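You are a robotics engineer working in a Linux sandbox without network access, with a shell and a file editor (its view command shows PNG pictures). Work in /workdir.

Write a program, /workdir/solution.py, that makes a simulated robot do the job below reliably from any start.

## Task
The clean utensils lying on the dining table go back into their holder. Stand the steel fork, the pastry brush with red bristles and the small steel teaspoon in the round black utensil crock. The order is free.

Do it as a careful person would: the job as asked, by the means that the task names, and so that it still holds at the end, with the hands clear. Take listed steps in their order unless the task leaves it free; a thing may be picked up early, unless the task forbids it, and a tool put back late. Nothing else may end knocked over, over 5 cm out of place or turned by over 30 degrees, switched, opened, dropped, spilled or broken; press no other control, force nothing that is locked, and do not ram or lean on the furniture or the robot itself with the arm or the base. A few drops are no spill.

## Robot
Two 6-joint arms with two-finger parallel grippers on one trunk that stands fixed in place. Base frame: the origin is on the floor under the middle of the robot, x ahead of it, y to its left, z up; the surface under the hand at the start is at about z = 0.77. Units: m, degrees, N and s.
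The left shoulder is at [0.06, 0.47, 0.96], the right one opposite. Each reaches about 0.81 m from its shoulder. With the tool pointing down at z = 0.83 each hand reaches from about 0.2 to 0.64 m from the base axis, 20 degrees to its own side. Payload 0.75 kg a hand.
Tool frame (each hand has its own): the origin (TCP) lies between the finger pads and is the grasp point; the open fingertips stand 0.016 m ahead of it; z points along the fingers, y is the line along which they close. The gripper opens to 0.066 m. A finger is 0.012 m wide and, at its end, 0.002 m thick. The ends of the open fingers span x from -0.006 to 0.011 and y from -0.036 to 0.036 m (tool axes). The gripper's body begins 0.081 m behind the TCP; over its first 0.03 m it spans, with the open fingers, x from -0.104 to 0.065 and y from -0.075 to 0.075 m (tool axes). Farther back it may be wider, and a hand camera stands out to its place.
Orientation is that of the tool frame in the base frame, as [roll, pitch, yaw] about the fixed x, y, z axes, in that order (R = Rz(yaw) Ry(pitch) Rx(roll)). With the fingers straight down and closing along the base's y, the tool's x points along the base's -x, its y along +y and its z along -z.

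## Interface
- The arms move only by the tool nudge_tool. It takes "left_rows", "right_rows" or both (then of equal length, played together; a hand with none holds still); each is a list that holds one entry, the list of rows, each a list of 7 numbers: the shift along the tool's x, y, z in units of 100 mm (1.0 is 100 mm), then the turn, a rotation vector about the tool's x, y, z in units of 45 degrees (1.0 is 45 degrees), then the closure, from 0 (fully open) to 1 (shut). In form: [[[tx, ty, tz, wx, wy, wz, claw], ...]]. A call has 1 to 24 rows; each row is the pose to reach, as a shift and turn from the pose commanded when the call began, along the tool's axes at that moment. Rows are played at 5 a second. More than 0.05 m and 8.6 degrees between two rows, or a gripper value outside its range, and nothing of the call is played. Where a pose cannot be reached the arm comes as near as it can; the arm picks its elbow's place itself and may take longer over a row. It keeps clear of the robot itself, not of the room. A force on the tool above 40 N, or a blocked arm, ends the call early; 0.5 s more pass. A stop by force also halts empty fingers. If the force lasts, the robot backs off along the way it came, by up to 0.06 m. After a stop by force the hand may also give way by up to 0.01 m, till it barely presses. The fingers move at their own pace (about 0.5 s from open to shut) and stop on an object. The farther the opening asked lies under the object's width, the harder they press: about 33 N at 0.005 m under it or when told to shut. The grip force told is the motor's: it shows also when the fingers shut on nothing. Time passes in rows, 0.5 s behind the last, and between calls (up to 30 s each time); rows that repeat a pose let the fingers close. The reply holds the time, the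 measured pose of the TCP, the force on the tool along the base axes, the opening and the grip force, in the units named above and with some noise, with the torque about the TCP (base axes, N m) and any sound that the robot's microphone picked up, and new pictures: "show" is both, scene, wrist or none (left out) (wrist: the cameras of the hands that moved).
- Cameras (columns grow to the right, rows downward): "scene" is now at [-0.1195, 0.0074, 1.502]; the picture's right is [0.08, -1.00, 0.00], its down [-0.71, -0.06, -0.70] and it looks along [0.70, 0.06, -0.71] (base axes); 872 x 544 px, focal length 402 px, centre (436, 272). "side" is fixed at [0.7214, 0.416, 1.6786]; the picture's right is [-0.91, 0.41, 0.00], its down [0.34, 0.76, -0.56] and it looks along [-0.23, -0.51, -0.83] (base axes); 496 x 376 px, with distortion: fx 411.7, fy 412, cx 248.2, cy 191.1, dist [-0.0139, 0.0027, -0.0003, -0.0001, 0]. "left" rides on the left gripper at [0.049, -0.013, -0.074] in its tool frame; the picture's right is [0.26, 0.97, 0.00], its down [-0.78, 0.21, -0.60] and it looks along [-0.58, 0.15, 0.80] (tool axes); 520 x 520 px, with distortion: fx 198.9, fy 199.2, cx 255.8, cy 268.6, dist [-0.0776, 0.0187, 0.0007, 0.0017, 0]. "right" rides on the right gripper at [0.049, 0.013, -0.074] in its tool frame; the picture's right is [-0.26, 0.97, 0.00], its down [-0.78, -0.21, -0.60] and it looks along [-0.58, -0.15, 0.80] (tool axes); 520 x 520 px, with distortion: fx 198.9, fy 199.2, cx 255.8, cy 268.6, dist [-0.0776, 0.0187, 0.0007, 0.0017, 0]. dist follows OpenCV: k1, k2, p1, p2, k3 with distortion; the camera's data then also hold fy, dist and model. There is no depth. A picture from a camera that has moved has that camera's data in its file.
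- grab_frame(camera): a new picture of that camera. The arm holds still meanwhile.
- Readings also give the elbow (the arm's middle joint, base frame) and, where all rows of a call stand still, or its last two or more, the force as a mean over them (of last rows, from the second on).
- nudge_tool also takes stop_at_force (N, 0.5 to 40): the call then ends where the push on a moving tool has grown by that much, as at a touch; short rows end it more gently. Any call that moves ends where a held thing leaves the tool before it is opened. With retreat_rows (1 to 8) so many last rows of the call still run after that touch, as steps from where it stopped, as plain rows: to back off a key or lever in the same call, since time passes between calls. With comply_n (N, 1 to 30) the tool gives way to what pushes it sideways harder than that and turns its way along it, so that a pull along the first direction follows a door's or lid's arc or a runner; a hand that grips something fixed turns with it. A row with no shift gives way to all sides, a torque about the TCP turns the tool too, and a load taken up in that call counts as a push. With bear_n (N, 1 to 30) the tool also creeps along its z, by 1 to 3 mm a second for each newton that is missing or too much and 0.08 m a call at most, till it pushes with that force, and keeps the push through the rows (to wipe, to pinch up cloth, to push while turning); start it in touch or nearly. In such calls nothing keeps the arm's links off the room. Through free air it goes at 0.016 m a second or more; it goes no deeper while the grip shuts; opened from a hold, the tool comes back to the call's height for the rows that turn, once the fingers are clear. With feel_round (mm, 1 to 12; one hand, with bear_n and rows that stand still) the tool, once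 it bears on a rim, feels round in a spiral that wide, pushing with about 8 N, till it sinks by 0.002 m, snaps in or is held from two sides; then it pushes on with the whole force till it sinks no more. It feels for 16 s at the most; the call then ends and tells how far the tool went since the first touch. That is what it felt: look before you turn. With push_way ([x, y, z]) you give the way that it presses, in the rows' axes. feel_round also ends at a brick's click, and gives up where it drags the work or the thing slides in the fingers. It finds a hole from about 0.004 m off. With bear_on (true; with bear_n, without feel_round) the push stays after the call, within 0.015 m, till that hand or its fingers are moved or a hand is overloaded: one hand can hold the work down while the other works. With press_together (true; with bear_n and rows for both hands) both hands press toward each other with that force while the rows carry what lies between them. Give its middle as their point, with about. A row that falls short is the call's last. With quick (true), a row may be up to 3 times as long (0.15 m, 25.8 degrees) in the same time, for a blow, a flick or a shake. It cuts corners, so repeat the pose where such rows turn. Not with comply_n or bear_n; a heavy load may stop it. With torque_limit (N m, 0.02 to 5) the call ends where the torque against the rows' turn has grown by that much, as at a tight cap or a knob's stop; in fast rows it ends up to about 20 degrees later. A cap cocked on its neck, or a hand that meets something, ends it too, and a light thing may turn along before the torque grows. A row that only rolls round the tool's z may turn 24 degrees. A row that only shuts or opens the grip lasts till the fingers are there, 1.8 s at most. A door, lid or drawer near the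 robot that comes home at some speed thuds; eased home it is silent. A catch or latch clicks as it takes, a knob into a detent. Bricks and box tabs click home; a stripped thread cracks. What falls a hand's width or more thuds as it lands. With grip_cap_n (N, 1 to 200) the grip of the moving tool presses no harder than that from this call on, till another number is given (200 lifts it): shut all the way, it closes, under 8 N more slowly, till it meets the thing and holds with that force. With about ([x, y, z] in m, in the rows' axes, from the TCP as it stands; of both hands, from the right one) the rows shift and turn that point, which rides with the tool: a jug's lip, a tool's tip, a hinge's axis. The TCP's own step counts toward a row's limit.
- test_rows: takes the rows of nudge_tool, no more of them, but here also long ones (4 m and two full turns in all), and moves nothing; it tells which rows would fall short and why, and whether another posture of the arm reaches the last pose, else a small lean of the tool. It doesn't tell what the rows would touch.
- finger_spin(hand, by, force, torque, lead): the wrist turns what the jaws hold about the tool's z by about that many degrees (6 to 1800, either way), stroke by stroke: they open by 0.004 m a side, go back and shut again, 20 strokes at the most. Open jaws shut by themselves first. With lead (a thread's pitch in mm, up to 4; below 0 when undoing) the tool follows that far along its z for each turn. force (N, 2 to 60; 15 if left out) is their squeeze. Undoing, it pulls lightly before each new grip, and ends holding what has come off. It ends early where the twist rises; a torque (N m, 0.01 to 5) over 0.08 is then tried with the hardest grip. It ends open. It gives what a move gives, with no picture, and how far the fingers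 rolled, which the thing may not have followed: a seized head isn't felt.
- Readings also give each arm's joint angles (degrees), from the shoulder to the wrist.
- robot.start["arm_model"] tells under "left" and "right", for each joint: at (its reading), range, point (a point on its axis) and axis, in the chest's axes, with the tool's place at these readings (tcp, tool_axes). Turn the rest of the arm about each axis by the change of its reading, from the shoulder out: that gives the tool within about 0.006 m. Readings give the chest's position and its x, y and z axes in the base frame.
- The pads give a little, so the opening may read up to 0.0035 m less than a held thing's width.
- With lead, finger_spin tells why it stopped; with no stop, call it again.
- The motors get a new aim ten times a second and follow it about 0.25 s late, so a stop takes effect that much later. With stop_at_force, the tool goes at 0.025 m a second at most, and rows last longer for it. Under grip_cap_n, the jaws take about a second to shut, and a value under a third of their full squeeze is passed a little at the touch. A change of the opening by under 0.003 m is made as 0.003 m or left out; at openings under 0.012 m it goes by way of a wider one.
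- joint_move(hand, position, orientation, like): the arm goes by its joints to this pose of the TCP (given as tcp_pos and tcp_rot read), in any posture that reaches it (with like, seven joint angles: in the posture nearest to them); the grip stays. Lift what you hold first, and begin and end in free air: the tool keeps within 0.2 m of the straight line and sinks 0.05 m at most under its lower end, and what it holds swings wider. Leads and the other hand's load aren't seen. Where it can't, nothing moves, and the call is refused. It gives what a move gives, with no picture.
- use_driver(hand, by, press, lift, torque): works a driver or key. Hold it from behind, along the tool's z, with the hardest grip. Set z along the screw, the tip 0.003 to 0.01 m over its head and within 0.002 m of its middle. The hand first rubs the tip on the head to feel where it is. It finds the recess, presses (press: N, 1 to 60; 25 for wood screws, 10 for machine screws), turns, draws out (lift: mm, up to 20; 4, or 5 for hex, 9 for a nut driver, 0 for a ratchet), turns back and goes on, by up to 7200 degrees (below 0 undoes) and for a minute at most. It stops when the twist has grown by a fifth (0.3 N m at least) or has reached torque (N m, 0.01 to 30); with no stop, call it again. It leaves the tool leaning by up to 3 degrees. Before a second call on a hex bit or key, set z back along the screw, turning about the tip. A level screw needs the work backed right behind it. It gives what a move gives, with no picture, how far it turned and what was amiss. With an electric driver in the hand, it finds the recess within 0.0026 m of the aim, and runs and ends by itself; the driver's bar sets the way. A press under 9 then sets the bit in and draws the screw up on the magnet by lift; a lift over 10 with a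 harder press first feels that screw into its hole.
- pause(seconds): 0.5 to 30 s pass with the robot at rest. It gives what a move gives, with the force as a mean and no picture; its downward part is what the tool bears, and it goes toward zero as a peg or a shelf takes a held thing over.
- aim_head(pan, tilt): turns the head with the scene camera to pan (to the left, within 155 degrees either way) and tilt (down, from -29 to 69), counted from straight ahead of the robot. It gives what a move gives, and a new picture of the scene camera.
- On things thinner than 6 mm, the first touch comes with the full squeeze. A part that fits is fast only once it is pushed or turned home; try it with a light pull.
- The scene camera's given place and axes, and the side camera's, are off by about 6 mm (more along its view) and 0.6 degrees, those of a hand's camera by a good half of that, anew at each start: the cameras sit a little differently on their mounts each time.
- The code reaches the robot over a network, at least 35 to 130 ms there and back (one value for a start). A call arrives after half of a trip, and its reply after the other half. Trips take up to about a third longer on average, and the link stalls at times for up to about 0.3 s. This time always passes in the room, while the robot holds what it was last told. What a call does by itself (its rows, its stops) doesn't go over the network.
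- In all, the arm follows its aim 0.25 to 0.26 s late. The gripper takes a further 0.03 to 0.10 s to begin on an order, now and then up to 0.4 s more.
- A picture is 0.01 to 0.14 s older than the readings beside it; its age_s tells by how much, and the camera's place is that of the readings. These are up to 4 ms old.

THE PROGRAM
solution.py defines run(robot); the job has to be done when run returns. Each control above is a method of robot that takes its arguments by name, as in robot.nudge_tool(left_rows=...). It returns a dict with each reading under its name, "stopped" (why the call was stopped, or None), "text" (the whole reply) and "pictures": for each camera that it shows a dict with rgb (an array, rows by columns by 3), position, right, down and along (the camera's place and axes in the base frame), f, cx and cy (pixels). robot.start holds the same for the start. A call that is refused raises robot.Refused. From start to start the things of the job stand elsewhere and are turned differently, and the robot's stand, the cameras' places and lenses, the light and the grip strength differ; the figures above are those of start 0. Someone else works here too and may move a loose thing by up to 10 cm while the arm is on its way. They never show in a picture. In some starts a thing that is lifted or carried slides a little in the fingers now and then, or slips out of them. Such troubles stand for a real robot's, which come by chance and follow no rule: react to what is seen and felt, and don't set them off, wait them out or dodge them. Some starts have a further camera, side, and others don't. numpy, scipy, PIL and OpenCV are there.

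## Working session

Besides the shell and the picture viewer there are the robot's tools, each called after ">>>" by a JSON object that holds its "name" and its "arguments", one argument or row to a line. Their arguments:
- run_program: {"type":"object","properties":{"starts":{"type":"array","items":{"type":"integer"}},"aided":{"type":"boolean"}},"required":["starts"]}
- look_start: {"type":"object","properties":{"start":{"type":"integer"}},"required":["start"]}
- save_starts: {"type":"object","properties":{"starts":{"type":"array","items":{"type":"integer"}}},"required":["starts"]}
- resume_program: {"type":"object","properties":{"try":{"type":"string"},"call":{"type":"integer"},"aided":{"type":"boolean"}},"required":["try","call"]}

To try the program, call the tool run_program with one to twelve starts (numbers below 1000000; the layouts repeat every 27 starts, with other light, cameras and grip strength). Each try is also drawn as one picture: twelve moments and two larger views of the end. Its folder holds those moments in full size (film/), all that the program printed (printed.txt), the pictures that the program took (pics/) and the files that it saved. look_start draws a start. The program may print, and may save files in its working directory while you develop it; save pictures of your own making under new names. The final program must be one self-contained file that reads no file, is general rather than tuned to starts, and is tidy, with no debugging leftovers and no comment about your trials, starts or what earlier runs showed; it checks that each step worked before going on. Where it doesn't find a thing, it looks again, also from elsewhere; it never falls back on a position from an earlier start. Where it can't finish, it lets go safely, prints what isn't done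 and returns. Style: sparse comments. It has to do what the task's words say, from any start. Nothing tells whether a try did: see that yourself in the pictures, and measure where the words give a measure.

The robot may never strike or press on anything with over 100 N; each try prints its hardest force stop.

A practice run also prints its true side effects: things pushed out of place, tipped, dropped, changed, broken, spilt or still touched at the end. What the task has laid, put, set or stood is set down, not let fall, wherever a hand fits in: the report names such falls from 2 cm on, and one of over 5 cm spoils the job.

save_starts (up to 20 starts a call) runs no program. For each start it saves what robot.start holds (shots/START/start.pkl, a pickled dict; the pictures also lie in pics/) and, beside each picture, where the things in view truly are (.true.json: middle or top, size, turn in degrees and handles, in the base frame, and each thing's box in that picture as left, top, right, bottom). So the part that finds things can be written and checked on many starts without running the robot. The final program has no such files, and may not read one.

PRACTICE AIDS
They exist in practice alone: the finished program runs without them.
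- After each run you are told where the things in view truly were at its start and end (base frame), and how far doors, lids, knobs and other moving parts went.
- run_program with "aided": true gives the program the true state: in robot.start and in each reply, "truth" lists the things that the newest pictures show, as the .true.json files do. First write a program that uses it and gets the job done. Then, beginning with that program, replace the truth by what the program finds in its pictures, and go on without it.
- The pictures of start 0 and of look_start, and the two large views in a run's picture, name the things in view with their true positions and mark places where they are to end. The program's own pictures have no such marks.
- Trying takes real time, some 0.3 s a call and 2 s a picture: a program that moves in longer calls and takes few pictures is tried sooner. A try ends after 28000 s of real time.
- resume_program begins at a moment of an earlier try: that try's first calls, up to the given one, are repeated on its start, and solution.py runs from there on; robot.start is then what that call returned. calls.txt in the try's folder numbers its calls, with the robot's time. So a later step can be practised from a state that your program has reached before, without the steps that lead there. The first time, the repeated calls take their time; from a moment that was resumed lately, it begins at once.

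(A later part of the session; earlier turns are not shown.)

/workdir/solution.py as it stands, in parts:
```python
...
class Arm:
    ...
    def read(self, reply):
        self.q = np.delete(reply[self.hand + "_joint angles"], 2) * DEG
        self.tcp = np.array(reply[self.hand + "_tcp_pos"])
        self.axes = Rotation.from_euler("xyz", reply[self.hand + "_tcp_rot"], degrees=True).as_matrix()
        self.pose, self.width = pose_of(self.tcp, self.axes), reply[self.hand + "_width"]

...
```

```bash
cd /workdir && cat solution.py | head -700
```

```text
"""Stand the teaspoon, the fork and the pastry brush in the utensil crock.

The head's camera finds the things and a hand's camera aims each grasp. A utensil is pinched at the end of its
handle, turned head down and lowered into the crock; one that lies badly for that is first laid or raked elsewhere,
and one that is beyond the fingers' reach is drawn near with the brush.

A pose is [x, y, z, heading, tilt, lean]: the pinch point between the fingertips, the bearing of
the plane between the jaws, the fingers' forward tilt in that plane and the plane's sideways lean.
"""
import itertools
from collections import namedtuple
from functools import partial

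import cv2
import numpy as np
from scipy import ndimage, optimize
from scipy.spatial.transform import Rotation

DEG = np.pi / 180
TABLE, FLOOR, RIM = 0.77, 0.777, 0.94
CROCK_TOP, CROCK_BASE, MOUTH = 0.075, 0.068, 0.070
BOTTLE_RADIUS, BOTTLE_TOP = 0.028, TABLE + 0.10
EDGE_FACE, FAR = 0.015, 0.92
TRUNK_FRONT, TRUNK_TOP = 0.135, 0.90

# Scores of an outline in a picture.
UNSEEN, GONE, PART_SHOWS, SHOWS, CROCK_SHOWS = 0.15, 0.21, 0.33, 0.38, 0.45

# inset and balance: from the handle's end to the grips for standing it and for a level carry.
Kind = namedtuple("Kind", "length height inset balance stations widths")
KINDS = {
    "teaspoon": Kind(0.130, 0.005, 0.016, 0.045, (0, 0.090, 0.095, 0.102, 0.110, 0.119, 0.126, 0.130),
                     (0.0134, 0.0064, 0.0156, 0.0234, 0.026, 0.0234, 0.0156, 0.001)),
    "fork": Kind(0.180, 0.005, 0.020, 0.070, (0, 0.125, 0.126, 0.180), (0.0134, 0.007, 0.022, 0.022)),
    "pastry brush": Kind(0.206, 0.012, 0.035, 0.090, (0, 0.003, 0.010, 0.060, 0.100, 0.147, 0.148, 0.206),
                         (0.002, 0.013, 0.0186, 0.0172, 0.0186, 0.026, 0.036, 0.036)),
}
BRUSH = "pastry brush"
# A brush that has fallen may rest on its narrow side, rising towards its head.
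ON_EDGE = KINDS[BRUSH]._replace(height=0.018, stations=(0, 0.003, 0.025, 0.206), widths=(0.003, 0.007, 0.0105, 0.0105))
EDGE_SLOPE = 0.12

SIDE = {"right": 1.0, "left": -1.0}
UPPER, FORE, WRIST, PINCH = np.array([0.06, 0.0, 0.30]), 0.30, 0.20, 0.014
REACH = 0.597
JOINT_LOW = np.array([-170, -100, 5, -165, 14, -168]) * DEG
JOINT_HIGH = np.array([170, 70, 170, 165, 122, 168]) * DEG
FULL_OPENING = 0.066
GRIPPER_BLOCKS = [((-0.03, -0.075, -0.111), (0.03, 0.075, -0.08)), ((0.038, -0.026, -0.09), (0.065, 0.026, -0.066)),
                  ((-0.11, -0.025, -0.137), (-0.06, 0.025, -0.088)), ((-0.04, -0.035, -0.23), (0.04, 0.035, -0.11))]
UP = np.array([0, 0, 1.0, 0, 0, 0])


class Trouble(Exception):
    """A step did not go as planned."""


def turn(axis, angle):
    i, j = (axis + 1) % 3, (axis + 2) % 3
    R = np.zeros(np.shape(angle) + (3, 3))
    R[..., axis, axis] = 1
    R[..., i, i] = R[..., j, j] = np.cos(angle)
    R[..., j, i], R[..., i, j] = np.sin(angle), -np.sin(angle)
    return R


def unit(angle):
    return np.stack([np.cos(angle), np.sin(angle)], -1)


def wrap(angle):
    return (angle + np.pi) % (2 * np.pi) - np.pi


def norm(v):
    return np.linalg.norm(v, axis=-1)


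def grid(*axes):
    return [a.ravel() for a in np.meshgrid(*axes, indexing="ij")]


def poses(xy, z, heading, tilt, lean=0.0):
    return np.stack(np.broadcast_arrays(xy[..., 0], xy[..., 1], z, heading, tilt, lean), -1)


def shoulder(hand):
    return np.array([0.06, -0.47 * SIDE[hand], 0.96])


def bearing(hand, xy):
    d = xy - shoulder(hand)[:2]
    return np.arctan2(d[..., 1], d[..., 0])


def tool_axes(pose):
    return turn(2, pose[..., 3]) @ turn(0, pose[..., 5]) @ turn(1, np.pi - pose[..., 4])


def wrist_offset(hand, pose):
    return pose[..., :3] - (WRIST + PINCH) * tool_axes(pose)[..., 2] - shoulder(hand)


def forward(hand, q):
    """The TCP, the tool's axes and the elbow at these joint angles."""
    s = SIDE[hand]
    upper = turn(2, s * q[..., 0]) @ turn(1, q[..., 1])
    fore = upper @ turn(1, q[..., 2])
    R = fore @ turn(2, s * q[..., 3]) @ turn(1, q[..., 4]) @ turn(2, s * q[..., 5])
    elbow = shoulder(hand) + upper @ UPPER
    return elbow + FORE * fore[..., 2] + WRIST * R[..., 2], R, elbow


def inverse(hand, pose):
    """Joint angles for the pose; one that lies too far out is drawn in level towards the shoulder."""
    s, w, upper = SIDE[hand], wrist_offset(hand, pose), norm(UPPER)
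    out = np.minimum(norm(w[..., :2]), np.sqrt(np.maximum(REACH ** 2 - w[..., 2] ** 2, 0.01)))
    bend = np.arccos(np.clip((out ** 2 + w[..., 2] ** 2 - upper ** 2 - FORE ** 2) / (2 * upper * FORE), -1, 1))
    waist = np.arctan2(w[..., 1], w[..., 0])
    slope = np.arctan2(out, w[..., 2]) - np.arctan2(FORE * np.sin(bend), upper + FORE * np.cos(bend))
    lift = slope - np.arctan2(UPPER[0], UPPER[2])
    M = np.swapaxes(turn(2, waist) @ turn(1, slope + bend), -1, -2) @ tool_axes(pose)
    return np.stack([s * waist, lift, slope + bend - lift, s * np.arctan2(M[..., 1, 2], M[..., 0, 2]),
                     np.arccos(np.clip(M[..., 2, 2], -1, 1)), s * np.arctan2(M[..., 2, 1], -M[..., 2, 0])], -1)


def in_range(q, margin=0.0):
    return np.all((q > JOINT_LOW + margin) & (q < JOINT_HIGH - margin), -1)


def pose_of(tcp, R):
    heading, lean = np.arctan2(-R[0, 1], R[1, 1]), np.arcsin(R[2, 1])
    fingers = (turn(2, heading) @ turn(0, lean)).T @ R[:, 2]
    return np.array([*(tcp + PINCH * R[:, 2]), heading, np.arctan2(fingers[0], -fingers[2]), lean])


def within_reach(hand, pose):
    return pose_of(*forward(hand, inverse(hand, pose))[:2])


def glide(hand, knots):
    """Joint path through the poses, turning the way that the wrist's range allows."""
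    knots = np.array(knots)
    outward = bearing(hand, knots[:, :2])
    knots[:, 3] = outward + wrap(knots[:, 3] - outward)
    steps = np.abs(np.diff(knots, axis=0)) / [0.01, 0.01, 0.01, 3 * DEG, 3 * DEG, 3 * DEG]
    legs = [np.linspace(a, b, int(n) + 3)[1:] for a, b, n in zip(knots, knots[1:], steps.max(1))]
    return inverse(hand, np.vstack([knots[:1], *legs]))


def swing(start, goal):
    """Joint path that is straight in the joints."""
    return np.linspace(start, goal, int(np.abs(goal - start).max() / (3 * DEG)) + 3)


def smooth(path):
    return in_range(path, -3 * DEG).all() and np.abs(np.diff(path, axis=0)).max() < 20 * DEG


def width_at(kind, inset):
    return np.interp(inset, kind.stations, kind.widths)


def finger_solids(opening):
    """The corners of each finger, in the tool frame."""
    z, half, thick = np.array([[0.016, -0.051, -0.07], [0.006, 0.027, 0.027], [0.002, 0.028, 0.028]])
    finger = np.vstack([np.column_stack([a * half, opening / 2 + b * thick, z]) for a in (-1, 1) for b in (0, 1)])
    return np.array([finger * [1, -1, 1], finger])


def hull_points(opening, spacing):
    """Points on the fingers and the gripper's body, in the tool frame."""
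    corners = finger_solids(opening).reshape(8, 3, 3)
    parts = [np.linspace(corners[:, 0], corners[:, 1], int(0.15 / spacing)).reshape(-1, 3), corners[:, 2]]
    for low, high in GRIPPER_BLOCKS:
        ticks = [np.linspace(a, b, int((b - a) / spacing) + 2) for a, b in zip(low, high)]
        parts.append(np.column_stack(grid(*ticks)))
    return np.vstack(parts)


# inset: from the handle's end to the pinch; angle: from the fingers' direction forward to the head.
Hold = namedtuple("Hold", "name inset angle")


def load_points(hold):
    """Points along the held utensil up to its head, in the tool frame."""
    s = np.linspace(0, KINDS[hold.name].length, 8) - hold.inset
    return [0, 0, PINCH] + s[:, None] * [-np.sin(hold.angle), 0, np.cos(hold.angle)]


def placed(hand, q, points):
    tcp, R, _ = forward(hand, q)
    return tcp[..., None, :] + points @ np.swapaxes(R, -1, -2)


def gap_to_cylinder(points, centre, radius, top):
    side, above = norm(points[..., :2] - centre) - radius, points[..., 2] - top
    return np.where((side > 0) & (above > 0), np.hypot(side, above), np.maximum(side, above))


def project(view, points):
    d = points - view["position"]
    depth = np.maximum(d @ view["along"], 1e-3)
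    x, y = d @ view["right"] / depth, d @ view["down"] / depth
    k1, k2, p1, p2, k3 = view.get("dist", np.zeros(5))
    r2 = np.minimum(x * x + y * y, 5.0)
    gain = 1 + r2 * (k1 + r2 * (k2 + r2 * k3))
    x, y = x * gain + 2 * p1 * x * y + p2 * (r2 + 2 * x * x), y * gain + p1 * (r2 + 2 * y * y) + 2 * p2 * x * y
    return np.stack([view["f"] * x + view["cx"], view.get("fy", view["f"]) * y + view["cy"]], -1)


def sample(image, pixels):
    """The image at these pixels, NaN outside it."""
    flat = pixels.reshape(-1, pixels.shape[-2], 2).astype(np.float32)
    values = cv2.remap(image.astype(np.float32), flat, None, cv2.INTER_LINEAR, borderValue=(np.nan,) * 4)
    return values.reshape(pixels.shape[:-1] + image.shape[2:])


def plane(middle, half, step, z=TABLE):
    x, y = [m + np.arange(-h, h + step / 2, step) for m, h in zip(middle, half)]
    return np.stack(np.broadcast_arrays(x[:, None], y[None], z), -1)


def redness(rgb):
    return (rgb[..., 0] - 2 * rgb[..., 1] + rgb[..., 2]) / (rgb.sum(-1) + 15)


def largest_blob(mask, radius):
    disc = cv2.getStructuringElement(cv2.MORPH_ELLIPSE, (2 * radius + 1,) * 2)
    labels, count = ndimage.label(cv2.morphologyEx(mask.astype(np.uint8), cv2.MORPH_OPEN, disc))
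    return labels == 1 + np.argmax(np.bincount(labels.ravel())[1:]) if count else labels > 0


def table_outline(front, middle, half, depth):
    angle = np.linspace(90, 270, 31) * DEG
    straight = np.linspace(front + depth, 1.1, 6)[1:]
    x = np.concatenate([straight[::-1], front + depth * (1 + np.cos(angle)), straight])
    return np.column_stack([x, middle + half * np.concatenate([np.ones(5), np.sin(angle), -np.ones(5)])])


def find_table(view):
    """Counter-clockwise outline of the red-brown table top with its rounded end."""
    red = np.clip(redness(cv2.GaussianBlur(view["rgb"].astype(np.float32), (0, 0), 2)), -0.02, 0.12)

    def contrast(shape, offsets):
        front, middle, half, depth = shape
        rings = np.array([table_outline(front - d, middle, half + d, depth + d) for d in (*-offsets, *offsets)])
        inner, outer = np.split(sample(red, project(view, np.insert(rings, 2, TABLE, -1))), 2)
        return np.nan_to_num(inner - outer).mean()

    shapes = itertools.product(np.arange(0.2, 0.42, 0.02), np.arange(-0.4, 0.41, 0.02), [0.5], [0.4])
    shape = max(shapes, key=lambda s: contrast(s, np.array([0.015, 0.04])))
    fit = optimize.minimize(lambda s: -contrast(s, np.array([0.008, 0.016, 0.03])), shape, method="Nelder-Mead",
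                            options={"initial_simplex": shape + 0.02 * np.eye(5, 4), "xatol": 1e-3})
    return table_outline(*fit.x + [EDGE_FACE, 0, -0.005, -EDGE_FACE])


def find_bottle(view, room):
    """Foot of the yellow bottle that stands among the utensils."""
    points = plane((0.7, 0), (0.45, 0.7), 0.003)
    rgb = np.nan_to_num(sample(cv2.GaussianBlur(view["rgb"].astype(np.float32), (0, 0), 1), project(view, points)))
    blob = largest_blob((redness(rgb) < -0.09) & (room.inside(points[..., :2]) > 0), 3)
    if blob.sum() < 60:
        return None
    seen = points[blob][:, :2]
    away = seen.mean(0) - view["position"][:2]
    away /= norm(away)
    return seen.mean(0) + away * (np.percentile((seen - seen.mean(0)) @ away, 1) + 0.02)


def circle(centre, radius, angle=np.linspace(2 * np.pi, 0, 48, False)):
    """Points round a level circle, clockwise from above."""
    return np.asarray(centre)[..., None, :] + radius * np.insert(unit(angle), 2, 0, -1)


def silhouette(view, solid, margin):
    hull = cv2.convexHull(np.clip(project(view, solid), -3000, 3000).astype(np.int32))
    mask = cv2.fillConvexPoly(np.zeros(view["rgb"].shape[:2], np.uint8), hull, 1)
    return (cv2.dilate if margin > 0 else cv2.erode)(mask, np.ones((2 * abs(margin) + 1,) * 2)) > 0


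def shades(view):
    """Brightness, redness and their local spread in units of a faint edge; NaN behind the hand's own fingers."""
    rgb = cv2.GaussianBlur(view["rgb"].astype(np.float32), (0, 0), 0.7)
    maps = np.dstack([np.log(rgb.mean(-1) + 8) / 0.6, redness(rgb) / 0.05])
    maps = np.dstack([maps, cv2.blur(cv2.morphologyEx(maps, cv2.MORPH_GRADIENT, np.ones((7, 7))).sum(-1), (5, 5))])
    for finger in view.get("fingers", ()):
        maps[silhouette(view, finger, 4)] = np.nan
    return maps


def across_outline(view, maps, outline, reach):
    """The maps so many pixels inside and outside closed outlines that run clockwise from above."""
    pixels = project(view, outline)
    tangent = np.roll(pixels, -1, -2) - np.roll(pixels, 1, -2)
    inward = tangent[..., ::-1] * [-1, 1] / (norm(tangent)[..., None] + 1e-9)
    return sample(maps, pixels + reach * inward), sample(maps, pixels - reach * inward)


def saturate(contrast):
    return np.nan_to_num(contrast ** 2 / (1 + contrast ** 2), nan=UNSEEN)


def climb(score, start, steps, rounds):
    """Pattern search for the parameters with the highest score."""
    moves = np.column_stack(grid(*[(0, -1, 1)] * len(start))) * steps
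    best = np.array(start, float)
    for _ in range(rounds):
        for _ in range(6):
            scores = score(best + moves)
            best = best + moves[scores.argmax()]
            if scores.argmax() == 0:
                break
        moves = moves / 2
    return best, scores.max()


# How far a hand's camera may sit from its stated place, in the tool frame.
MOUNT_ERRORS = np.column_stack(grid(*[np.arange(-11, 12) * 0.001] * 3))


def mount_scores(view, tcp, axes, opening):
    """For each error in the place of a hand's camera, how well it puts the fingertips where they show."""
    corners = np.array([(0.0137, 0.0165, -0.014), (0.0088, 0, 0.016), (-0.0011, 0, 0.016), (-0.0123, 0.003, -0.014)])
    edge = np.vstack([np.linspace(a, b, n)[1:-1] for a, b, n in zip(corners, corners[1:], (12, 8, 12))])
    edges = (edge + [0, opening / 2, 0]) * [[[1, 1, 1]], [[1, -1, 1]]] - MOUNT_ERRORS[:, None, None]
    inside, outside = across_outline(view, shades(view)[..., :2], tcp + edges @ axes.T, 1.2)
    contrast = np.abs(inside - outside)[:, :, 1:-1].sum(-1)
    return (contrast / (1 + contrast)).mean((1, 2))


def find_crock(view, middle, half):
    """The middle of the dark crock as seen from afar, and how well it shows."""
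    maps = shades(view)
    pixel = norm(view["position"] - [*middle, RIM]) / view["f"]

    def darker(outline, reach):
        inside, outside = across_outline(view, maps, outline, reach)
        return saturate(1.2 * np.maximum(outside - inside, 0)[..., 0])

    def score(places, reach):
        towards = view["position"] - places
        near_half = np.arctan2(towards[:, 1:2], towards[:, :1]) + np.linspace(85, -85, 12) * DEG
        foot = circle(places - [0, 0, RIM - TABLE], CROCK_BASE, near_half)
        sides = np.linspace(circle(places, CROCK_TOP, near_half), foot, 10, axis=1)[:, :-1]
        wall = darker(np.concatenate([sides[:, :, 0], foot, sides[:, ::-1, -1]], 1), reach + 1)[:, 1:-1]
        mouth = darker(circle(places, MOUTH), reach)
< truncated lines 348-438 >
...n_edge else KINDS[name]
    local, brush = outline_of(kind), name == BRUSH
    weights = local[:, 0] + kind.length / 2 < part
    ferrule = np.column_stack(grid((0.038, 0.050), np.array([-1, 0, 1]) * kind.widths[-1] / 6))

    def score(fits):
        def lay(points):
            flat = fits[:, None, :2] + fits[:, 3, None, None] * points @ turn(2, -fits[:, 2])[:, :2, :2]
            height = kind.height / 2 + 0.0008 + on_edge * EDGE_SLOPE * (points[:, 0] + kind.length / 2)
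            return np.insert(flat, 2, table + height, -1)

        inside, outside = across_outline(view, maps, lay(local), 1.5)
        share = edge_contrast(inside - outside, brush & (local[:, 0] > 0.044)) / (1 + (inside + outside)[..., 2] / 2)
        total = np.average(np.nan_to_num(share, nan=UNSEEN), -1, weights * np.where(np.isnan(share), 0.4, 1))
        total -= 2 * (fits[:, 3] - 1) ** 2
        if brush and weights.all():
            handle, head = np.split(sample(maps[..., 1], project(view, lay(ferrule))), 2, -1)
            total += 0.2 * np.tanh(np.nan_to_num(head - handle, nan=2).mean(-1) / 4) - 0.07
        return total

    (x, y, yaw, scale), best = climb(score, [*guess, 1], [0.004, 0.004, 2 * DEG, 0.03], 4)
    # Lying across the view, its apparent size tells its range; lying along it, the handle's end is what counts.
    across = abs(unit(yaw) @ view.get("jaws", np.zeros(2)))
    shift = across * ([x, y] - view["position"][:2]) / scale + (1 - across) * kind.length / 2 * unit(yaw)
    return Lying([x, y] + (1 - scale) * shift, yaw, best, on_edge)


def refine(view, name, known, table, by_end):
    """Fit a utensil anew in a close view; by_end places it lengthwise by the end of its handle alone."""
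    maps, half = shades(view), KINDS[name].length / 2

    def best(thing, shifts, part):
        guesses = thing.middle + np.array(shifts) @ turn(2, -thing.yaw)[:2, :2]
        fits = [fit_utensil(view, maps, name, [*xy, thing.yaw], thing.on_edge, table, part) for xy in guesses]
        return max(fits, key=lambda fit: fit.score)

    whole = best(known, [(0, 0), (0, 0.005), (0, -0.005), (0.012, 0), (-0.012, 0)], np.inf)
    if not by_end:
        return whole
    end = best(whole, [(s, 0) for s in np.arange(-0.025, 0.011, 0.005)], 0.04)
    middle = end.middle + half * (unit(known.yaw) - unit(end.yaw))
    # Glare may hide all but the handle's end.
    if whole.score < PART_SHOWS < end.score and norm(middle - known.middle) < 0.02:
        return known._replace(middle=middle, score=end.score)
    along = unit(whole.yaw) * (end.score > PART_SHOWS - 0.04)
    return whole._replace(middle=whole.middle + along * ((end.middle - whole.middle) @ along))


def find_utensils(view, room, middle, half, wanted):
    """The utensils that lie in a patch of the table; no two are taken for the same thing."""
    maps = shades(view)
    if view["position"][2] > RIM + 0.1:
        for centre, radius, top in ((room.crock, CROCK_TOP + 0.004, RIM), (room.bottle, 0.022, BOTTLE_TOP)):
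            if centre is not None:
                maps[silhouette(view, np.vstack([circle([*centre, z], radius) for z in (TABLE, top)]), 1)] = np.nan
    options = []
    for name, places in rough_places(view, maps, room, np.array(middle), half).items():
        options.append([(0, name, None)])
        postures = (False, True) if name == BRUSH and room.brush_handled else (False,)
        for fit in (fit_utensil(view, maps, name, *guess) for guess in itertools.product(places[:16], postures)):
            gain = fit.score - SHOWS - 0.07 * (name not in wanted) - 0.02 * fit.on_edge
            gain -= 0.03 * sum(norm(fit.middle - xy) < 0.03 for xy in room.misses)
            if known := room.lying.get(name):
                near = np.exp(-(norm(fit.middle - known.middle) / 0.04) ** 2)
                gain += 0.05 * near * max(np.cos(fit.yaw - known.yaw), 0.5)
            if gain > 0:
                options[-1].append((gain, name, fit))

    def apart(a, b):
        d = (b.middle - a.middle) @ turn(2, a.yaw)[:2, :2]
        return abs(d[0]) > 0.11 or abs(d[1]) > 0.018 + 0.015 * (a.on_edge or b.on_edge) or abs(np.sin(a.yaw - b.yaw)) > 0.35

    def possible(choice):
        return all(apart(*pair) for pair in itertools.combinations([fit for _, _, fit in choice if fit], 2))

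    best = max(filter(possible, itertools.product(*options)), key=lambda choice: sum(gain for gain, _, _ in choice))
    return {name: fit for _, name, fit in best if fit}


class Room:
    """What is known of the table and the things on it."""

    def __init__(self, outline):
        self.outline, self.middle, self.crock, self.bottle = outline, outline[:, 1].mean(), None, None
        self.lying, self.standing, self.failed, self.misses, self.blocked = {}, {}, [], [], []
        self.brush_handled = False

    def shift(self, by):
        """Take over the offset between two cameras' views of the same things."""
        self.crock, self.bottle = self.crock + by, None if self.bottle is None else self.bottle + by
        self.lying = {name: thing._replace(middle=thing.middle + by) for name, thing in self.lying.items()}

    def inside(self, xy):
        """Distance from the table's edge."""
        edge = np.roll(self.outline, -1, 0) - self.outline
        normal = np.column_stack([-edge[:, 1], edge[:, 0]]) / norm(edge)[:, None]
        return (xy @ normal.T - np.sum(normal * self.outline, 1)).min(-1)

    def gap_to_tall(self, points, crock=True):
        gap = np.ones(points.shape[:-1])
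        if crock:
            top = max([RIM] + [FLOOR + KINDS[name].length for name in self.standing])
            gap = gap_to_cylinder(points, self.crock, CROCK_TOP + 0.2 * (top - RIM), top)
        if self.bottle is not None:
            gap = np.minimum(gap, gap_to_cylinder(points, self.bottle, BOTTLE_RADIUS, BOTTLE_TOP))
        return gap

    def gap_to_lying(self, xy, but):
        gap = np.ones(xy.shape[:-1])
        for name, thing in self.lying.items():
            if name != but:
                kind, d = KINDS[name], xy - thing.middle
                along = np.clip(d @ unit(thing.yaw), -kind.length / 2, kind.length / 2)
                width = width_at(kind, along + kind.length / 2)
                gap = np.minimum(gap, norm(d - along[..., None] * unit(thing.yaw)) - width / 2)
        return gap

    def drop_risk(self, points):
        """How likely a thing that slips here is to go over the table's edge or to hit the bottle."""
        xy, spread = points[..., :2], 0.05 + 0.7 * np.minimum(points[..., 2] - TABLE, 0.18)
        risk = squeeze(self.inside(xy) / spread, 1, 0.3)
        return risk if self.bottle is None else risk + 0.4 * squeeze(norm(xy - self.bottle) / spread, 1, 0.3)

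    def clearance(self, hand, q, opening, hold=None, crock=True):
        """Least distance of gripper, forearm and load from the tall things, the table and the trunk."""
        local = hull_points(opening, 0.045)
        points = placed(hand, q, local)
        tcp, R, elbow = forward(hand, q)
        forearm = np.linspace(elbow, tcp - WRIST * R[..., 2], 7, axis=-2)
        gaps = [self.gap_to_tall(points, crock), self.gap_to_tall(forearm) - 0.035,
                points[..., local[:, 2] < -0.06, 2] - TABLE,
                np.maximum(points[..., 0] - TRUNK_FRONT, points[..., 2] - TRUNK_TOP - 0.03)]
        if hold:
            gaps.append(self.gap_to_tall(placed(hand, q, load_points(hold)), crock) - 0.012)
        return np.min([g.min(-1) for g in gaps], 0)


def squeeze(value, easy, tight):
    """Cost that rises from 0 at the easy value to 1 at the tight one."""
    return np.maximum((value - easy) / (tight - easy), 0) ** 2


def strain(hand, pose):
    """How awkward a pose is for the arm; infinite where it is out of reach."""
    q, reach = inverse(hand, pose), norm(wrist_offset(hand, pose))
    spare = np.minimum(q - JOINT_LOW, JOINT_HIGH - q)
    cost = squeeze(reach, 0.555, REACH) + squeeze(spare[..., 2:].min(-1), 20 * DEG, 4 * DEG)
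    cost += squeeze(np.abs(q[..., 3]), 90 * DEG, 150 * DEG) + 0.3 * (q[..., 5] / np.pi) ** 2
    return np.where((reach < REACH - 0.002) & (spare.min(-1) > 2 * DEG), cost, np.inf)


# top: the pose above the mouth; foot and upper: where the utensil's ends come to rest, from the crock's axis.
Release = namedtuple("Release", "cost pose top foot upper")
# The share of its fall by which the foot of a leaning utensil skips on towards the wall.
SKIP = 0.25


def lowered(way, share):
    """The pose at this share of the way down: straight through the mouth, then over to the foot's place."""
    aside = np.clip((share - 0.35) / 0.45, 0, 1)
    return way.top + (way.pose - way.top) * [aside, aside, share, 0, 0, 0]


def height_to_clear(room, pose, opening):
    """How much higher than these poses the hand must stay for the rim and the utensils that stand in the crock."""
    local = hull_points(opening, 0.013) - [0, 0, PINCH]
    points = pose[:, None, :3] + local[local[:, 2] > -0.155] @ np.swapaxes(tool_axes(pose), 1, 2)
    xy = points[..., :2] - room.crock
    below = RIM * (np.abs(norm(xy) - (MOUTH + CROCK_TOP) / 2) < 0.010)
    for name, other in room.standing.items():
        below = np.maximum(below, (FLOOR + KINDS[name].length) * (norm(xy - other.upper) < 0.025))
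    return (below + 0.007 - points[..., 2]).max(-1, initial=0.003)


def release(room, hand, hold, like=None):
    """How to let the held utensil down into the crock, leaning towards a free part of the wall near its foot."""
    kind = KINDS[hold.name]
    drop, short = kind.length - hold.inset, kind.length < RIM - FLOOR
    if short:
        slants, offsets, asides = (-17, -13, 13, 17), [0.006], [0]
    else:
        slants, offsets, asides = (-13, -9, 9, 13), (0.004, 0.014), np.linspace(-0.022, 0.022, 5)
    heading, slant, offset, aside = grid(np.arange(0, 360, 6) * DEG, np.array(slants) * DEG, offsets, asides)
    # A long one's foot strays the way the fingers point; a short one's skips farther when it leans towards the hand.
    offset = offset + (0.003 if short else -0.003) * np.sign(slant * hold.angle)
    wall, outward = unit(heading + np.pi * (slant > 0)), bearing(hand, room.crock)
    foot = offset[:, None] * wall + aside[:, None] * unit(heading + np.pi / 2)
    upper = foot + (np.sqrt(0.065 ** 2 - aside ** 2) - offset)[:, None] * wall
    held = foot + drop * np.abs(np.sin(slant))[:, None] * wall
    pose = poses(room.crock + held, FLOOR + drop * np.cos(slant), outward + wrap(heading - outward), slant - hold.angle)
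    cost = (1.2 if short else 0.4) * (np.abs(slant) < slant.max()) + (aside / 0.028) ** 2 + 0.3 * (offset < 0.008)
    cost += 0.5 * squeeze(np.abs(pose[:, 4]), 60 * DEG, 85 * DEG)
    cost += 1.0 * (hold.angle < 0) if short else squeeze(norm(held) + kind.height / 2, 0.046, 0.058)
    for name, other in room.standing.items():
        apart = norm(np.linspace(foot - other.foot, upper - other.upper, 4)).min(0)
        cost += (1.5 if name == "teaspoon" else 1) * squeeze(apart, 0.036, 0.018)
    cost += sum(3 * squeeze(norm(foot - spot), 0.025, 0.0) for spot in room.blocked)
    if like is not None:
        cost += (norm(wrap(pose[:, 3:] - like[3:])) / (15 * DEG)) ** 2 + (norm(pose[:, :2] - like[:2]) / 0.04) ** 2
    keep = np.flatnonzero(norm(wrist_offset(hand, pose)) < REACH + (0.01 if like is not None else -0.015))
    keep = keep[np.argsort(cost[keep])[:500]]
    pose, wall, foot, upper, cost = pose[keep], wall[keep], foot[keep], upper[keep], cost[keep]

    # A utensil can only droop the way the fingers point, so it enters a little to the other side of the axis.
    entry = (0.008 if short else 0.018) * np.sign(hold.angle) * unit(pose[:, 3])
    top = pose + np.pad(entry - foot, ((0, 0), (0, 4))) + (RIM + 0.035 - FLOOR) * UP
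    stray = norm(placed(hand, inverse(hand, top - 0.035 * UP), load_points(hold))[:, -1, :2] - room.crock)
    fall = height_to_clear(room, pose, width_at(kind, hold.inset) + 0.012)
    pose[:, 2] += fall
    cost += strain(hand, pose) + (fall / 0.034) ** 2 + (3 if short else 1) * (fall > 0.05)
    cost += (like is None) * squeeze(stray, 0.021, 0.036)
    for k in np.argsort(cost)[:20]:
        if np.isfinite(cost[k]) and fall[k] < 0.075 and (stray[k] < 0.042 or like is not None):
            path = glide(hand, [top[k], pose[k]])
            if smooth(path) and room.clearance(hand, path, 0.02, crock=False).min() > 0.02:
                return Release(cost[k], pose[k], top[k], foot[k] + SKIP * fall[k] * wall[k], upper[k])
    return None


def table_poses(xy, heading, tilt):
    """Poses in which the fingertips' lowest corners touch the table at xy."""
    ahead = 0.003 * np.clip(tilt / (20 * DEG), -1, 1)
    height = 0.002 * np.cos(tilt) + 0.006 * np.abs(np.sin(tilt))
    return poses(xy + ahead[..., None] * unit(heading), TABLE + height, heading, tilt)


def pinch_poses(xy, yaw, angle):
    """Poses that pinch a lying utensil at xy so that it is held at this angle to the fingers."""
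    return table_poses(xy, yaw + np.pi * (angle < 0), np.sign(angle) * np.pi / 2 - angle)


def table_strain(hand, pose):
    cost = strain(hand, pose) + squeeze(norm(wrist_offset(hand, pose)), 0.56, 0.58)
    return cost + squeeze(pose[..., 4], 10 * DEG, 42 * DEG) + squeeze(pose[..., 4], -20 * DEG, -40 * DEG)


# slack: how far aside the open fingers may come down without landing on the utensil.
Grasp = namedtuple("Grasp", "cost hand pose hold opening slack")
CARRY_ANGLES = {way * np.pi / 2 - tilt * DEG: 0.0 for way in (1, -1) for tilt in range(-35, 41, 5)}


def holding_angles(hand, name, use):
    """The angles of a hold at the handle's end in which this hand can use the utensil, with the cost of that."""
    uses = {a: use(hand, Hold(name, KINDS[name].inset, a)) for a in CARRY_ANGLES if abs(a) < 86 * DEG}
    return {angle: found.cost for angle, found in uses.items() if found}


def grasps(room, hand, name, thing, angles):
    """Grasps at these angles, best first: at the handle's end, or anywhere and more askew if only to carry it."""
    kind, carry = KINDS[name], angles is CARRY_ANGLES
    insets = kind.balance * np.array([0.35, 0.65, 1.0, 1.35, 1.7, 2.1]) if carry else [kind.inset]
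    skews = np.arange(-60, 61, 10) if carry else np.arange(-12, 13, 3)
    inset, angle, skew = grid(insets, list(angles), skews * DEG)
    xy = thing.middle + (inset - kind.length / 2)[:, None] * unit(thing.yaw)
    pose = pinch_poses(xy, thing.yaw + skew, angle)
    fingertip = 0.006 + 0.6 * kind.height * np.tan(np.abs(pose[:, 4]) + 0.3)
    taken = width_at(kind, inset) / 2 + np.abs(np.sin(skew)) * fingertip
    opening = np.minimum(2 * (taken + 0.0115) / np.cos(skew), FULL_OPENING)
    slack = opening / 2 * np.cos(skew) - taken
    cost = table_strain(hand, pose) + [angles[a] for a in angle] + (skew / ((20 if carry else 8) * DEG)) ** 2
    cost += 2 * carry * (inset / kind.balance - 1) ** 2
    cost += 2 * squeeze(room.inside(xy), 0.025, 0.0) + squeeze(slack, 0.011, 0.007)
    if name == "fork" and not carry:
```

```bash
cd /workdir && python3 - <<'E'
exec(open('/workdir/dev/ed.py').read())
import inspect
print(open('/workdir/dev/ed.py').read())
E
grep -n "0.018 + 0.015" src/*.py; sed -n 700,1030p solution.py
```

```text
def sub(path, old, new, count=1):
    s=open(path).read()
    assert s.count(old)>=1, (path, old)
    if count==1: assert s.count(old)==1, (path, old, s.count(old))
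    open(path,'w').write(s.replace(old,new))
def cut(path, start, end, new=""):
    s=open(path).read(); i=s.index(start); j=s.index(end,i) if end else len(s)
    open(path,'w').write(s[:i]+new+s[j:])
A,B,C,D,E=[f'/workdir/src/{n}.py' for n in ('a_geometry','b_vision','c_plan','d_arm','e_job')]

src/b_vision.py:310:        return abs(d[0]) > 0.11 or abs(d[1]) > 0.018 + 0.015 * (a.on_edge or b.on_edge) or abs(np.sin(a.yaw - b.yaw)) > 0.35
    if name == "fork" and not carry:
        # Steeply tilted fingertips hold too little of the thin handle to keep its weight from turning it.
        cost += 2 * squeeze(np.abs(pose[:, 4]), 14 * DEG, 25 * DEG)
    for other in room.failed:
        cost += 1.5 * (norm(pose[:, :2] - other[:2]) < 0.03) * (norm(wrap(pose[:, 3:] - other[3:])) < 15 * DEG)
    overhang = np.minimum(inset, kind.length - inset) - 1.5 * taken * np.abs(np.tan(skew))
    keep = np.flatnonzero(np.isfinite(cost) & (slack > 0.004) & (overhang > 0.01))
    keep = keep[np.argsort(cost[keep])[:600 if carry else 250]]
    inset, angle, skew, pose = inset[keep], angle[keep], skew[keep], pose[keep]
    opening, slack, cost = opening[keep], slack[keep], cost[keep]

    gap = np.min([room.clearance(hand, inverse(hand, pose + z * UP), 0.05) + z / 4 for z in (0, 0.08)], 0)
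    xy, outer = pose[:, None, :2], (opening / 2 + 0.006)[:, None] * unit(pose[:, 3] + np.pi / 2)
    jaws = xy + np.linspace(-1, 1, 5)[:, None] * outer[:, None]
    span = np.linspace(0, kind.length, 8) - inset[:, None]
    swept = np.hstack([xy + span[..., None] * unit(thing.yaw + share * skew)[:, None] for share in (0.5, 1)])
    cost += 2 * squeeze(gap, 0.04, 0.018) + squeeze(room.gap_to_lying(jaws, name).min(-1), 0.012, 0.0)
    cost += squeeze(room.gap_to_tall(np.insert(swept, 2, TABLE, -1)).min(-1), 0.02, 0.0)
    return [Grasp(cost[k], hand, pose[k], Hold(name, inset[k], angle[k]), opening[k], slack[k])
            for k in np.argsort(cost) if gap[k] > 0.012]


def staging(room, grasp, taker, angles):
    """Where a utensil held in this grasp is best laid for the taker: the cost and the hand's pose there."""
    name, inset, angle = grasp.hold
    kind = KINDS[name]
    x, y, yaw = grid(np.arange(0.34, 0.70, 0.02), np.arange(-0.46, 0.47, 0.02), np.arange(0, 360, 15) * DEG)
    xy = np.column_stack([x, y])
    pose = table_poses(xy, yaw + np.pi * (angle < 0), grasp.pose[4])
    cost = table_strain(grasp.hand, pose) + norm(xy - grasp.pose[:2]) / 0.4
    keep = np.isfinite(cost)
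    xy, yaw, pose, cost = xy[keep], yaw[keep], pose[keep], cost[keep]
    body = xy[:, None] + (np.linspace(0, kind.length, 8) - inset)[:, None] * unit(yaw)[:, None]
    edge, others = room.inside(body).min(1), room.gap_to_lying(body, name).min(1)
    tall = room.gap_to_tall(np.insert(body, 2, TABLE, -1)).min(1)
    cost += squeeze(edge, 0.08, 0.04) + squeeze(others, 0.055, 0.03) + squeeze(tall, 0.07, 0.04)
    keep = np.flatnonzero((edge > 0.025) & (others > 0.024) & (tall > 0.028))
    handle = body[keep, 0] + kind.inset * unit(yaw[keep])
    hoped = np.min([table_strain(taker, pinch_poses(handle, yaw[keep], a)) + extra for a, extra in angles.items()], 0)
    order = np.argsort(cost[keep] + hoped)[:400]
    keep, hoped = keep[order], hoped[order]
    gap = room.clearance(grasp.hand, inverse(grasp.hand, pose[keep]), 0.05)
    cost[keep] += np.where(gap > 0.015, 2 * squeeze(gap, 0.04, 0.018), np.inf)
    best = np.inf, None
    for bound, k in sorted(zip(cost[keep] + hoped, keep))[:80]:
        if bound < best[0]:
            for taken in grasps(room, taker, name, Lying(body[k].mean(0), yaw[k], 0), angles)[:1]:
                best = min(best, (cost[k] + taken.cost, pose[k]), key=lambda option: option[0])
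    return best


# spot: where the fingertips come down, along and across the utensil from its middle.
Rake = namedtuple("Rake", "cost hand pose spot stroke")


def crowding(room, name, middle, yaw):
    """How badly a utensil would lie there for taking it."""
    body = middle[..., None, :] + np.linspace(-0.5, 0.5, 7)[:, None] * KINDS[name].length * unit(yaw)[..., None, :]
    tall = room.gap_to_tall(np.insert(body, 2, TABLE, -1))
    reach = np.min([norm(middle - shoulder(hand)[:2]) for hand in SIDE], 0)
    cost = 3 * squeeze(tall, 0.12, 0.04).mean(-1) + squeeze(tall.min(-1), 0.015, 0.0) + squeeze(reach, 0.55, 0.62)
    edge, others = room.inside(body).min(-1), room.gap_to_lying(body, name).min(-1)
    return cost + squeeze(edge, 0.06, 0.02) + squeeze(others, 0.025, 0.0)


def raking(room, name):
    """A stroke of the shut fingertips, behind the utensil or on it, out of a place where it is hard to grasp."""
    kind, thing = KINDS[name], room.lying[name]
    share, way, length, behind = grid(np.linspace(-0.42, 0.42, 7), np.arange(0, 360, 30) * DEG, (0.06, 0.1), (0, 1))
    width = width_at(kind, (share + 0.5) * kind.length)
    spot = np.column_stack([share * kind.length, -behind * np.sign(np.sin(way)) * (width / 2 + 0.013)])
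    doubt = np.where(behind, squeeze(np.abs(np.cos(way)), 0.4, 0.5), np.where(width > 0.018, 1.5, np.inf))
    start = thing.middle + spot @ turn(2, -thing.yaw)[:2, :2]
    way, yaw = thing.yaw + way, thing.yaw
    stroke = length[:, None] * unit(way)
    for _ in range(5):
        yaw = yaw + length / 6 * np.sin(way - yaw) * share / (kind.length * (share ** 2 + 0.08))
    gain = crowding(room, name, start + stroke - spot[:, :1] * unit(yaw), yaw)
    gain -= crowding(room, name, thing.middle, np.array(thing.yaw))
    useful = np.flatnonzero((gain < -0.3) & (doubt < 9))
    k, heading, tilt = grid(useful, np.arange(0, 360, 15) * DEG, np.array([-35, -20, 0, 20, 38, 48]) * DEG)
    first, last = table_poses(start[k], heading, tilt), table_poses(start[k] + stroke[k], heading, tilt)
    options = []
    for hand in SIDE:
        cost = gain[k] + table_strain(hand, first) + strain(hand, last) + doubt[k]
        cost += sum(1.5 * (norm(first[:, :2] - other[:2]) < 0.02) for other in room.failed)
        keep = np.flatnonzero(np.isfinite(cost))
        keep = keep[np.argsort(cost[keep])[:2000]]
        passed = np.array([first[keep] + 0.08 * UP, first[keep], last[keep]])
        gap = room.clearance(hand, inverse(hand, passed), 0.02).min(0)
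        cost[keep] += 2 * squeeze(gap, 0.04, 0.018)
        options += [Rake(cost[i], hand, first[i], spot[k[i]], stroke[k[i]]) for i in keep[gap > 0.01]]
    return min(options, key=lambda option: option.cost, default=None)


def fetching(room, name, hand, hold):
    """A stroke of a held tool that hangs down behind a utensil which the fingers cannot get at."""
    thing, drop = room.lying[name], KINDS[hold.name].length - hold.inset
    way, behind, heading, slant = grid(thing.yaw + np.r_[-120:-59:15, 60:121:15] * DEG, (0.04, 0.055, 0.07),
                                       np.arange(0, 360, 10) * DEG, np.arange(-25, 26, 5) * DEG)
    start, stroke = thing.middle - behind[:, None] * unit(way), (behind[:, None] + 0.13) * unit(way)
    held = start - drop * np.sin(slant)[:, None] * unit(heading)
    first, last = [poses(xy, TABLE + drop * np.cos(slant), heading, slant - hold.angle) for xy in (held, held + stroke)]
    cost = crowding(room, name, thing.middle + 0.1 * unit(way), np.array(thing.yaw)) + 2 * np.cos(way - thing.yaw) ** 2
    cost += 2 * squeeze(behind, 0.075, 0.04) + strain(hand, first) + strain(hand, last)
    # The tool has to trail, so that it gives way in the fingers where it meets the table.
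    cost += ((slant * np.cos(heading - way) + 15 * DEG) / (10 * DEG)) ** 2
    keep = np.flatnonzero(np.isfinite(cost) & (start[:, 0] < FAR - 0.04))
    keep = keep[np.argsort(cost[keep])[:300]]
    gap = room.clearance(hand, inverse(hand, np.linspace(first[keep], last[keep], 5)), 0.02, hold).min(0)
    cost[keep] += 2 * squeeze(gap, 0.05, 0.025)
    for k in sorted(keep[gap > 0.015], key=lambda k: cost[k]):
        if smooth(glide(hand, [first[k] + 0.04 * UP, first[k], last[k], last[k] + 0.08 * UP])):
            return Rake(cost[k], hand, first[k], None, stroke[k])
    return None


# taker is None if the grasping hand goes on with the utensil itself; angles are those of the hand that comes last.
Plan = namedtuple("Plan", "cost grasp taker angles")
RELAY_COST, TWO_RELAYS_COST = 2.0, 15.0


def taking(room, name, use):
    """The easiest way to hold a utensil by its end for a use: at once, or by laying it where it can be taken well."""
    thing = room.lying[name]
    carries = {hand: grasps(room, hand, name, thing, CARRY_ANGLES) for hand in SIDE}
    takers = {hand: angles for hand in SIDE if (angles := holding_angles(hand, name, use))}
    plans = [Plan(grasp.cost, grasp, None, angles)
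             for hand, angles in takers.items() for grasp in grasps(room, hand, name, thing, angles)[:1]]
    for hand, (taker, angles) in itertools.product(SIDE, takers.items()):
        options = {}
        for grasp in carries[hand]:
            options.setdefault((grasp.hold.angle > 0, round(grasp.pose[4] / (25 * DEG))), grasp)
        for grasp in list(options.values())[:4]:
            if grasp.cost + RELAY_COST + min(angles.values()) < min([p.cost for p in plans], default=np.inf):
                cost = grasp.cost + RELAY_COST + staging(room, grasp, taker, angles)[0]
                plans.append(Plan(cost, grasp, taker, angles))
                if hand != taker and cost > TWO_RELAYS_COST:
                    cost = grasp.cost + TWO_RELAYS_COST + staging(room, grasp, taker, CARRY_ANGLES)[0]
                    plans.append(Plan(cost, grasp, taker, CARRY_ANGLES))
    return min((p for p in plans if np.isfinite(p.cost)), key=lambda p: p.cost, default=None)


def plan(room, name):
    """The easiest next step for a utensil: to take it, to rake it free, or to take the tool that can fetch it."""
    carries = [grasp for hand in SIDE for grasp in grasps(room, hand, name, room.lying[name], CARRY_ANGLES)[:1]]
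    easiest = min((grasp.cost for grasp in carries), default=np.inf)
    rake = raking(room, name) if easiest > 7 else None
    if easiest > 12 and (rake is None or rake.cost > 2) and name != BRUSH and BRUSH in room.lying:
        if step := taking(room, BRUSH, partial(fetching, room, name)):
            return step
    return rake if rake and rake.cost < easiest - 5 else taking(room, name, partial(release, room))


def detours(room, hand, start, goal, loaded):
    """Joint paths from start to goal at several heights: direct, drawn in, or by way of the table's middle."""
    drawn_in = -unit(bearing(hand, np.array([start[:2], goal[:2]])))
    shifts = [0 * drawn_in, 0.08 * drawn_in, 0.16 * drawn_in]
    if loaded:
        shifts += [[share * ([0.58, room.middle] - start[:2]), [0, 0]] for share in (0.35, 0.7)]
    for height, shift in itertools.product((0.0, 0.82, 0.85, 0.9, 0.96, 1.02, 1.08, 1.14, 1.2), shifts):
        vias = np.array([start, goal])
        vias[:, 2] = np.maximum(vias[:, 2], height)
        vias[:, :2] += shift
        for a, b in (vias, (vias[0], goal), (start, vias[1])):
            first, last = glide(hand, [start, a]), glide(hand, [b, goal])
            for middle in (glide(hand, [a, b]), swing(first[-1], last[0])):
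                yield np.vstack([first, middle, last])


def route(room, hand, start, goal, opening, hold=None):
    """A joint path from start to goal with room to spare, which keeps a load over the table."""
    local = np.vstack([finger_solids(opening)[:, 0], *([load_points(hold)] if hold else [])])
    options = []
    for path in filter(smooth, detours(room, hand, start, goal, hold is not None)):
        points = placed(hand, path, local)
        low = points[..., 2].min(-1) - TABLE
        steps = norm(np.diff(points[:, [0, -1]], axis=0)).mean(1)
        cost = steps.sum() + 0.3 * squeeze(low.min(), min(0.035, low[0], low[-1]), 0.0)
        cost += 0.1 * squeeze(path[:, 4].min(), 25 * DEG, 14 * DEG)
        cost += 0.006 * np.minimum(squeeze(path[:, 2], 56 * DEG, 46 * DEG), 2).sum()
        if hold:
            cost += steps @ room.drop_risk(points[1:, [-8, -4]]).mean(1) / 0.15
        if low.min() > min(0.015, low[0], low[-1]) - 0.003:
            options.append((cost, path))
    ends = min(0.045, room.clearance(hand, inverse(hand, np.array([start, goal])), opening, hold).min())
    best = np.inf, None
    for cost, path in sorted(options, key=lambda option: option[0]):
        if cost < best[0]:
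            gap = room.clearance(hand, path[::2], opening, hold)
            cost += 0.5 * squeeze(gap, 0.055, 0.03).mean() + 0.3 * squeeze(gap.min(), ends, ends - 0.01)
            if gap.min() > min(0.012, ends - 0.004) and cost < best[0]:
                best = cost, path
    if best[1] is None:
        raise Trouble("no free way for the arm")
    return best[1]


class Arm:
    """One soft-jointed arm; its aim is led ahead of the wanted path by the joints' sag and friction."""

    def __init__(self, robot, hand):
        self.robot, self.hand = robot, hand
        self.opening, self.way, self.bias = FULL_OPENING, np.zeros(6), np.zeros((3, 6))
        self.read(robot.start)
        self.aim, self.load = self.q, None
        self.mount_scores = -(norm(MOUNT_ERRORS) / 0.04) ** 2

    def read(self, reply):
        self.q = np.delete(reply[self.hand + "_joint angles"], 2) * DEG
        self.tcp = np.array(reply[self.hand + "_tcp_pos"])
        self.axes = Rotation.from_euler("xyz", reply[self.hand + "_tcp_rot"], degrees=True).as_matrix()
        self.pose, self.width = pose_of(self.tcp, self.axes), reply[self.hand + "_width"]

    def look(self):
        """A picture of the hand's camera, whose place is corrected by where it has seen the fingertips."""
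        view = self.robot.grab_frame(camera=self.hand)["pictures"][self.hand]
        if not self.load:
            self.mount_scores += mount_scores(view, self.tcp, self.axes, self.width)
        return dict(view, position=view["position"] + self.axes @ MOUNT_ERRORS[self.mount_scores.argmax()],
                    fingers=self.tcp + finger_solids(self.width) @ self.axes.T, jaws=self.axes[:2, 1])

    def lag(self, q):
        lever = np.sin(q[1] + 0.2) + np.sin(q[1] + q[2])
        sag = np.array([0, 0.93 * lever, 0.2, 0, 0.1, 0])
        friction = np.array([0.13, 0.1 + 0.6 * lever, 0.45, 0.12, 0.25, 0.15])
        return (sag - self.way * friction) * DEG + self.bias[self.way.astype(int), np.arange(6)]

    def play(self, aims, **options):
        """Play joint aims as rows; False if the force reading stopped them."""
        (tcp0, R0, _), (tcp, R, _) = forward(self.hand, self.aim), forward(self.hand, np.array(aims))
        closure = np.full(len(aims), 1 - self.opening / FULL_OPENING)
        turns = Rotation.from_matrix(R0.T @ R).as_rotvec(degrees=True)
        rows = np.column_stack([(tcp - tcp0) @ R0 / 0.1, turns / 45, closure])
        reply = self.robot.nudge_tool(**{self.hand + "_rows": [rows.tolist()]}, **options)
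        self.read(reply)
        self.aim = self.q if reply["stopped"] else aims[-1]
        if reply["stopped"] and "force" not in reply["stopped"]:
            raise Trouble(reply["stopped"])
        return not reply["stopped"]

    def sweep(self, aims, pace):
        """Play joint aims so that each call starts and ends gently."""
        aims = np.array([self.aim, *aims])
        tcp, R, _ = forward(self.hand, aims)
        turned = Rotation.from_matrix(np.swapaxes(R[:-1], 1, 2) @ R[1:]).magnitude()
        turned = np.maximum(turned, np.abs(np.diff(aims, axis=0)).max(1) / 1.5)
        marks = np.append(0, np.cumsum(np.maximum(norm(np.diff(tcp, axis=0)) / 0.045, turned / (8 * DEG)))) / pace
        bounds = np.linspace(0, marks[-1], int(marks[-1] / 14) + 2)
        for a, b in zip(bounds, bounds[1:]):
            ease = (1 - np.cos(np.linspace(0, np.pi, int(1.6 * (b - a)) + 3)[1:])) / 2
            if not self.play(np.column_stack([np.interp(a + (b - a) * ease, marks, joint) for joint in aims.T])):
                return False
        return True

    def follow(self, path, pace=1.0, learn=True):
        """Follow a joint path through free air."""
        for _ in range(9):
            path = path + np.linspace(1, 0, len(path))[:, None] * (self.q - path[0])
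            aims, mark, travel = [], self.q, np.zeros(6)
            for q in path[1:]:
                moved = np.abs(q - mark) > 0.12 * DEG
                way = np.where(moved, np.sign(q - mark), self.way)
                travel = travel * (way == self.way) + moved * np.abs(q - mark)
                self.way, mark = way, np.where(moved, q, mark)
                aims.append(q - self.lag(q))
            if self.sweep(aims, pace):
                break
            at = norm(path[:-1] - self.q).argmin()
            # Near full reach friction alone trips the rows' force limit; a short joint move gets past that.
            if norm(wrist_offset(self.hand, self.pose)) > 0.565:
                self.hop(aims[min(at + 2, len(aims) - 1)])
                at += 3
                if at >= len(aims):
                    return
            path = path[at:]
        else:
            raise Trouble("the arm is held up")
        if learn:
            miss = np.clip(self.q - path[-1], -DEG, DEG) * (travel > 0.3 * DEG)
            self.bias += 0.3 * miss
            self.bias[self.way.astype(int), np.arange(6)] += 0.3 * miss

    def move(self, knots, pace=1.0, learn=True):
        path = glide(self.hand, [self.pose, *knots])
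        if not smooth(path):
            raise Trouble("the wrist cannot follow that way")
        self.follow(path, pace, learn)

    def settle(self, goal, tolerance=0.003):
        goal = within_reach(self.hand, goal)
        for _ in range(2):
            if norm(self.pose[:2] - goal[:2]) > tolerance or abs(self.pose[2] - goal[2]) > 2 * tolerance:
                self.move([goal], 0.3)

    def grip(self, opening):
        self.opening = opening
        if not (self.play([self.aim] * 3) or self.play([self.aim] * 3)):
            raise Trouble("the fingers are held up")

    def check_load(self):
        if self.width < 0.003:
            raise Trouble("it has left the fingers")

    def let_go(self, by):
        self.grip(self.width + by)
        if self.width < self.opening - 0.006:
            raise Trouble("the fingers do not open")
        self.load = None

    def touch_down(self, goal):
        """Sink until the table stops the fingertips, then take the push off."""
        self.move([goal + 0.003 * UP], 0.2, False)
        for depth in np.arange(0.001, 0.026, 0.004):
            height, aim = self.pose[2], inverse(self.hand, goal - depth * UP)
            if not self.sweep([aim - self.lag(aim)], 0.1) and self.pose[2] < goal[2] + 0.012:
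                return
            if height - self.pose[2] < 0.0012 and self.pose[2] > goal[2] - depth + 0.001:
                break
        else:
            raise Trouble("no table under the fingertips")
        self.sweep([inverse(self.hand, self.pose + 0.002 * UP)], 0.3)

    def hop(self, aim):
        """A joint move, which also fixes the pose that the robot counts its rows from."""
        tcp, R, _ = forward(self.hand, aim)
        angles = Rotation.from_matrix(R).as_euler("xyz", degrees=True)
        reply = self.robot.joint_move(hand=self.hand, position=tcp.tolist(), orientation=angles.tolist(),
                                      like=np.insert(aim / DEG, 2, 0).tolist())
        self.read(reply)
        self.aim = self.q if reply["stopped"] else aim
```

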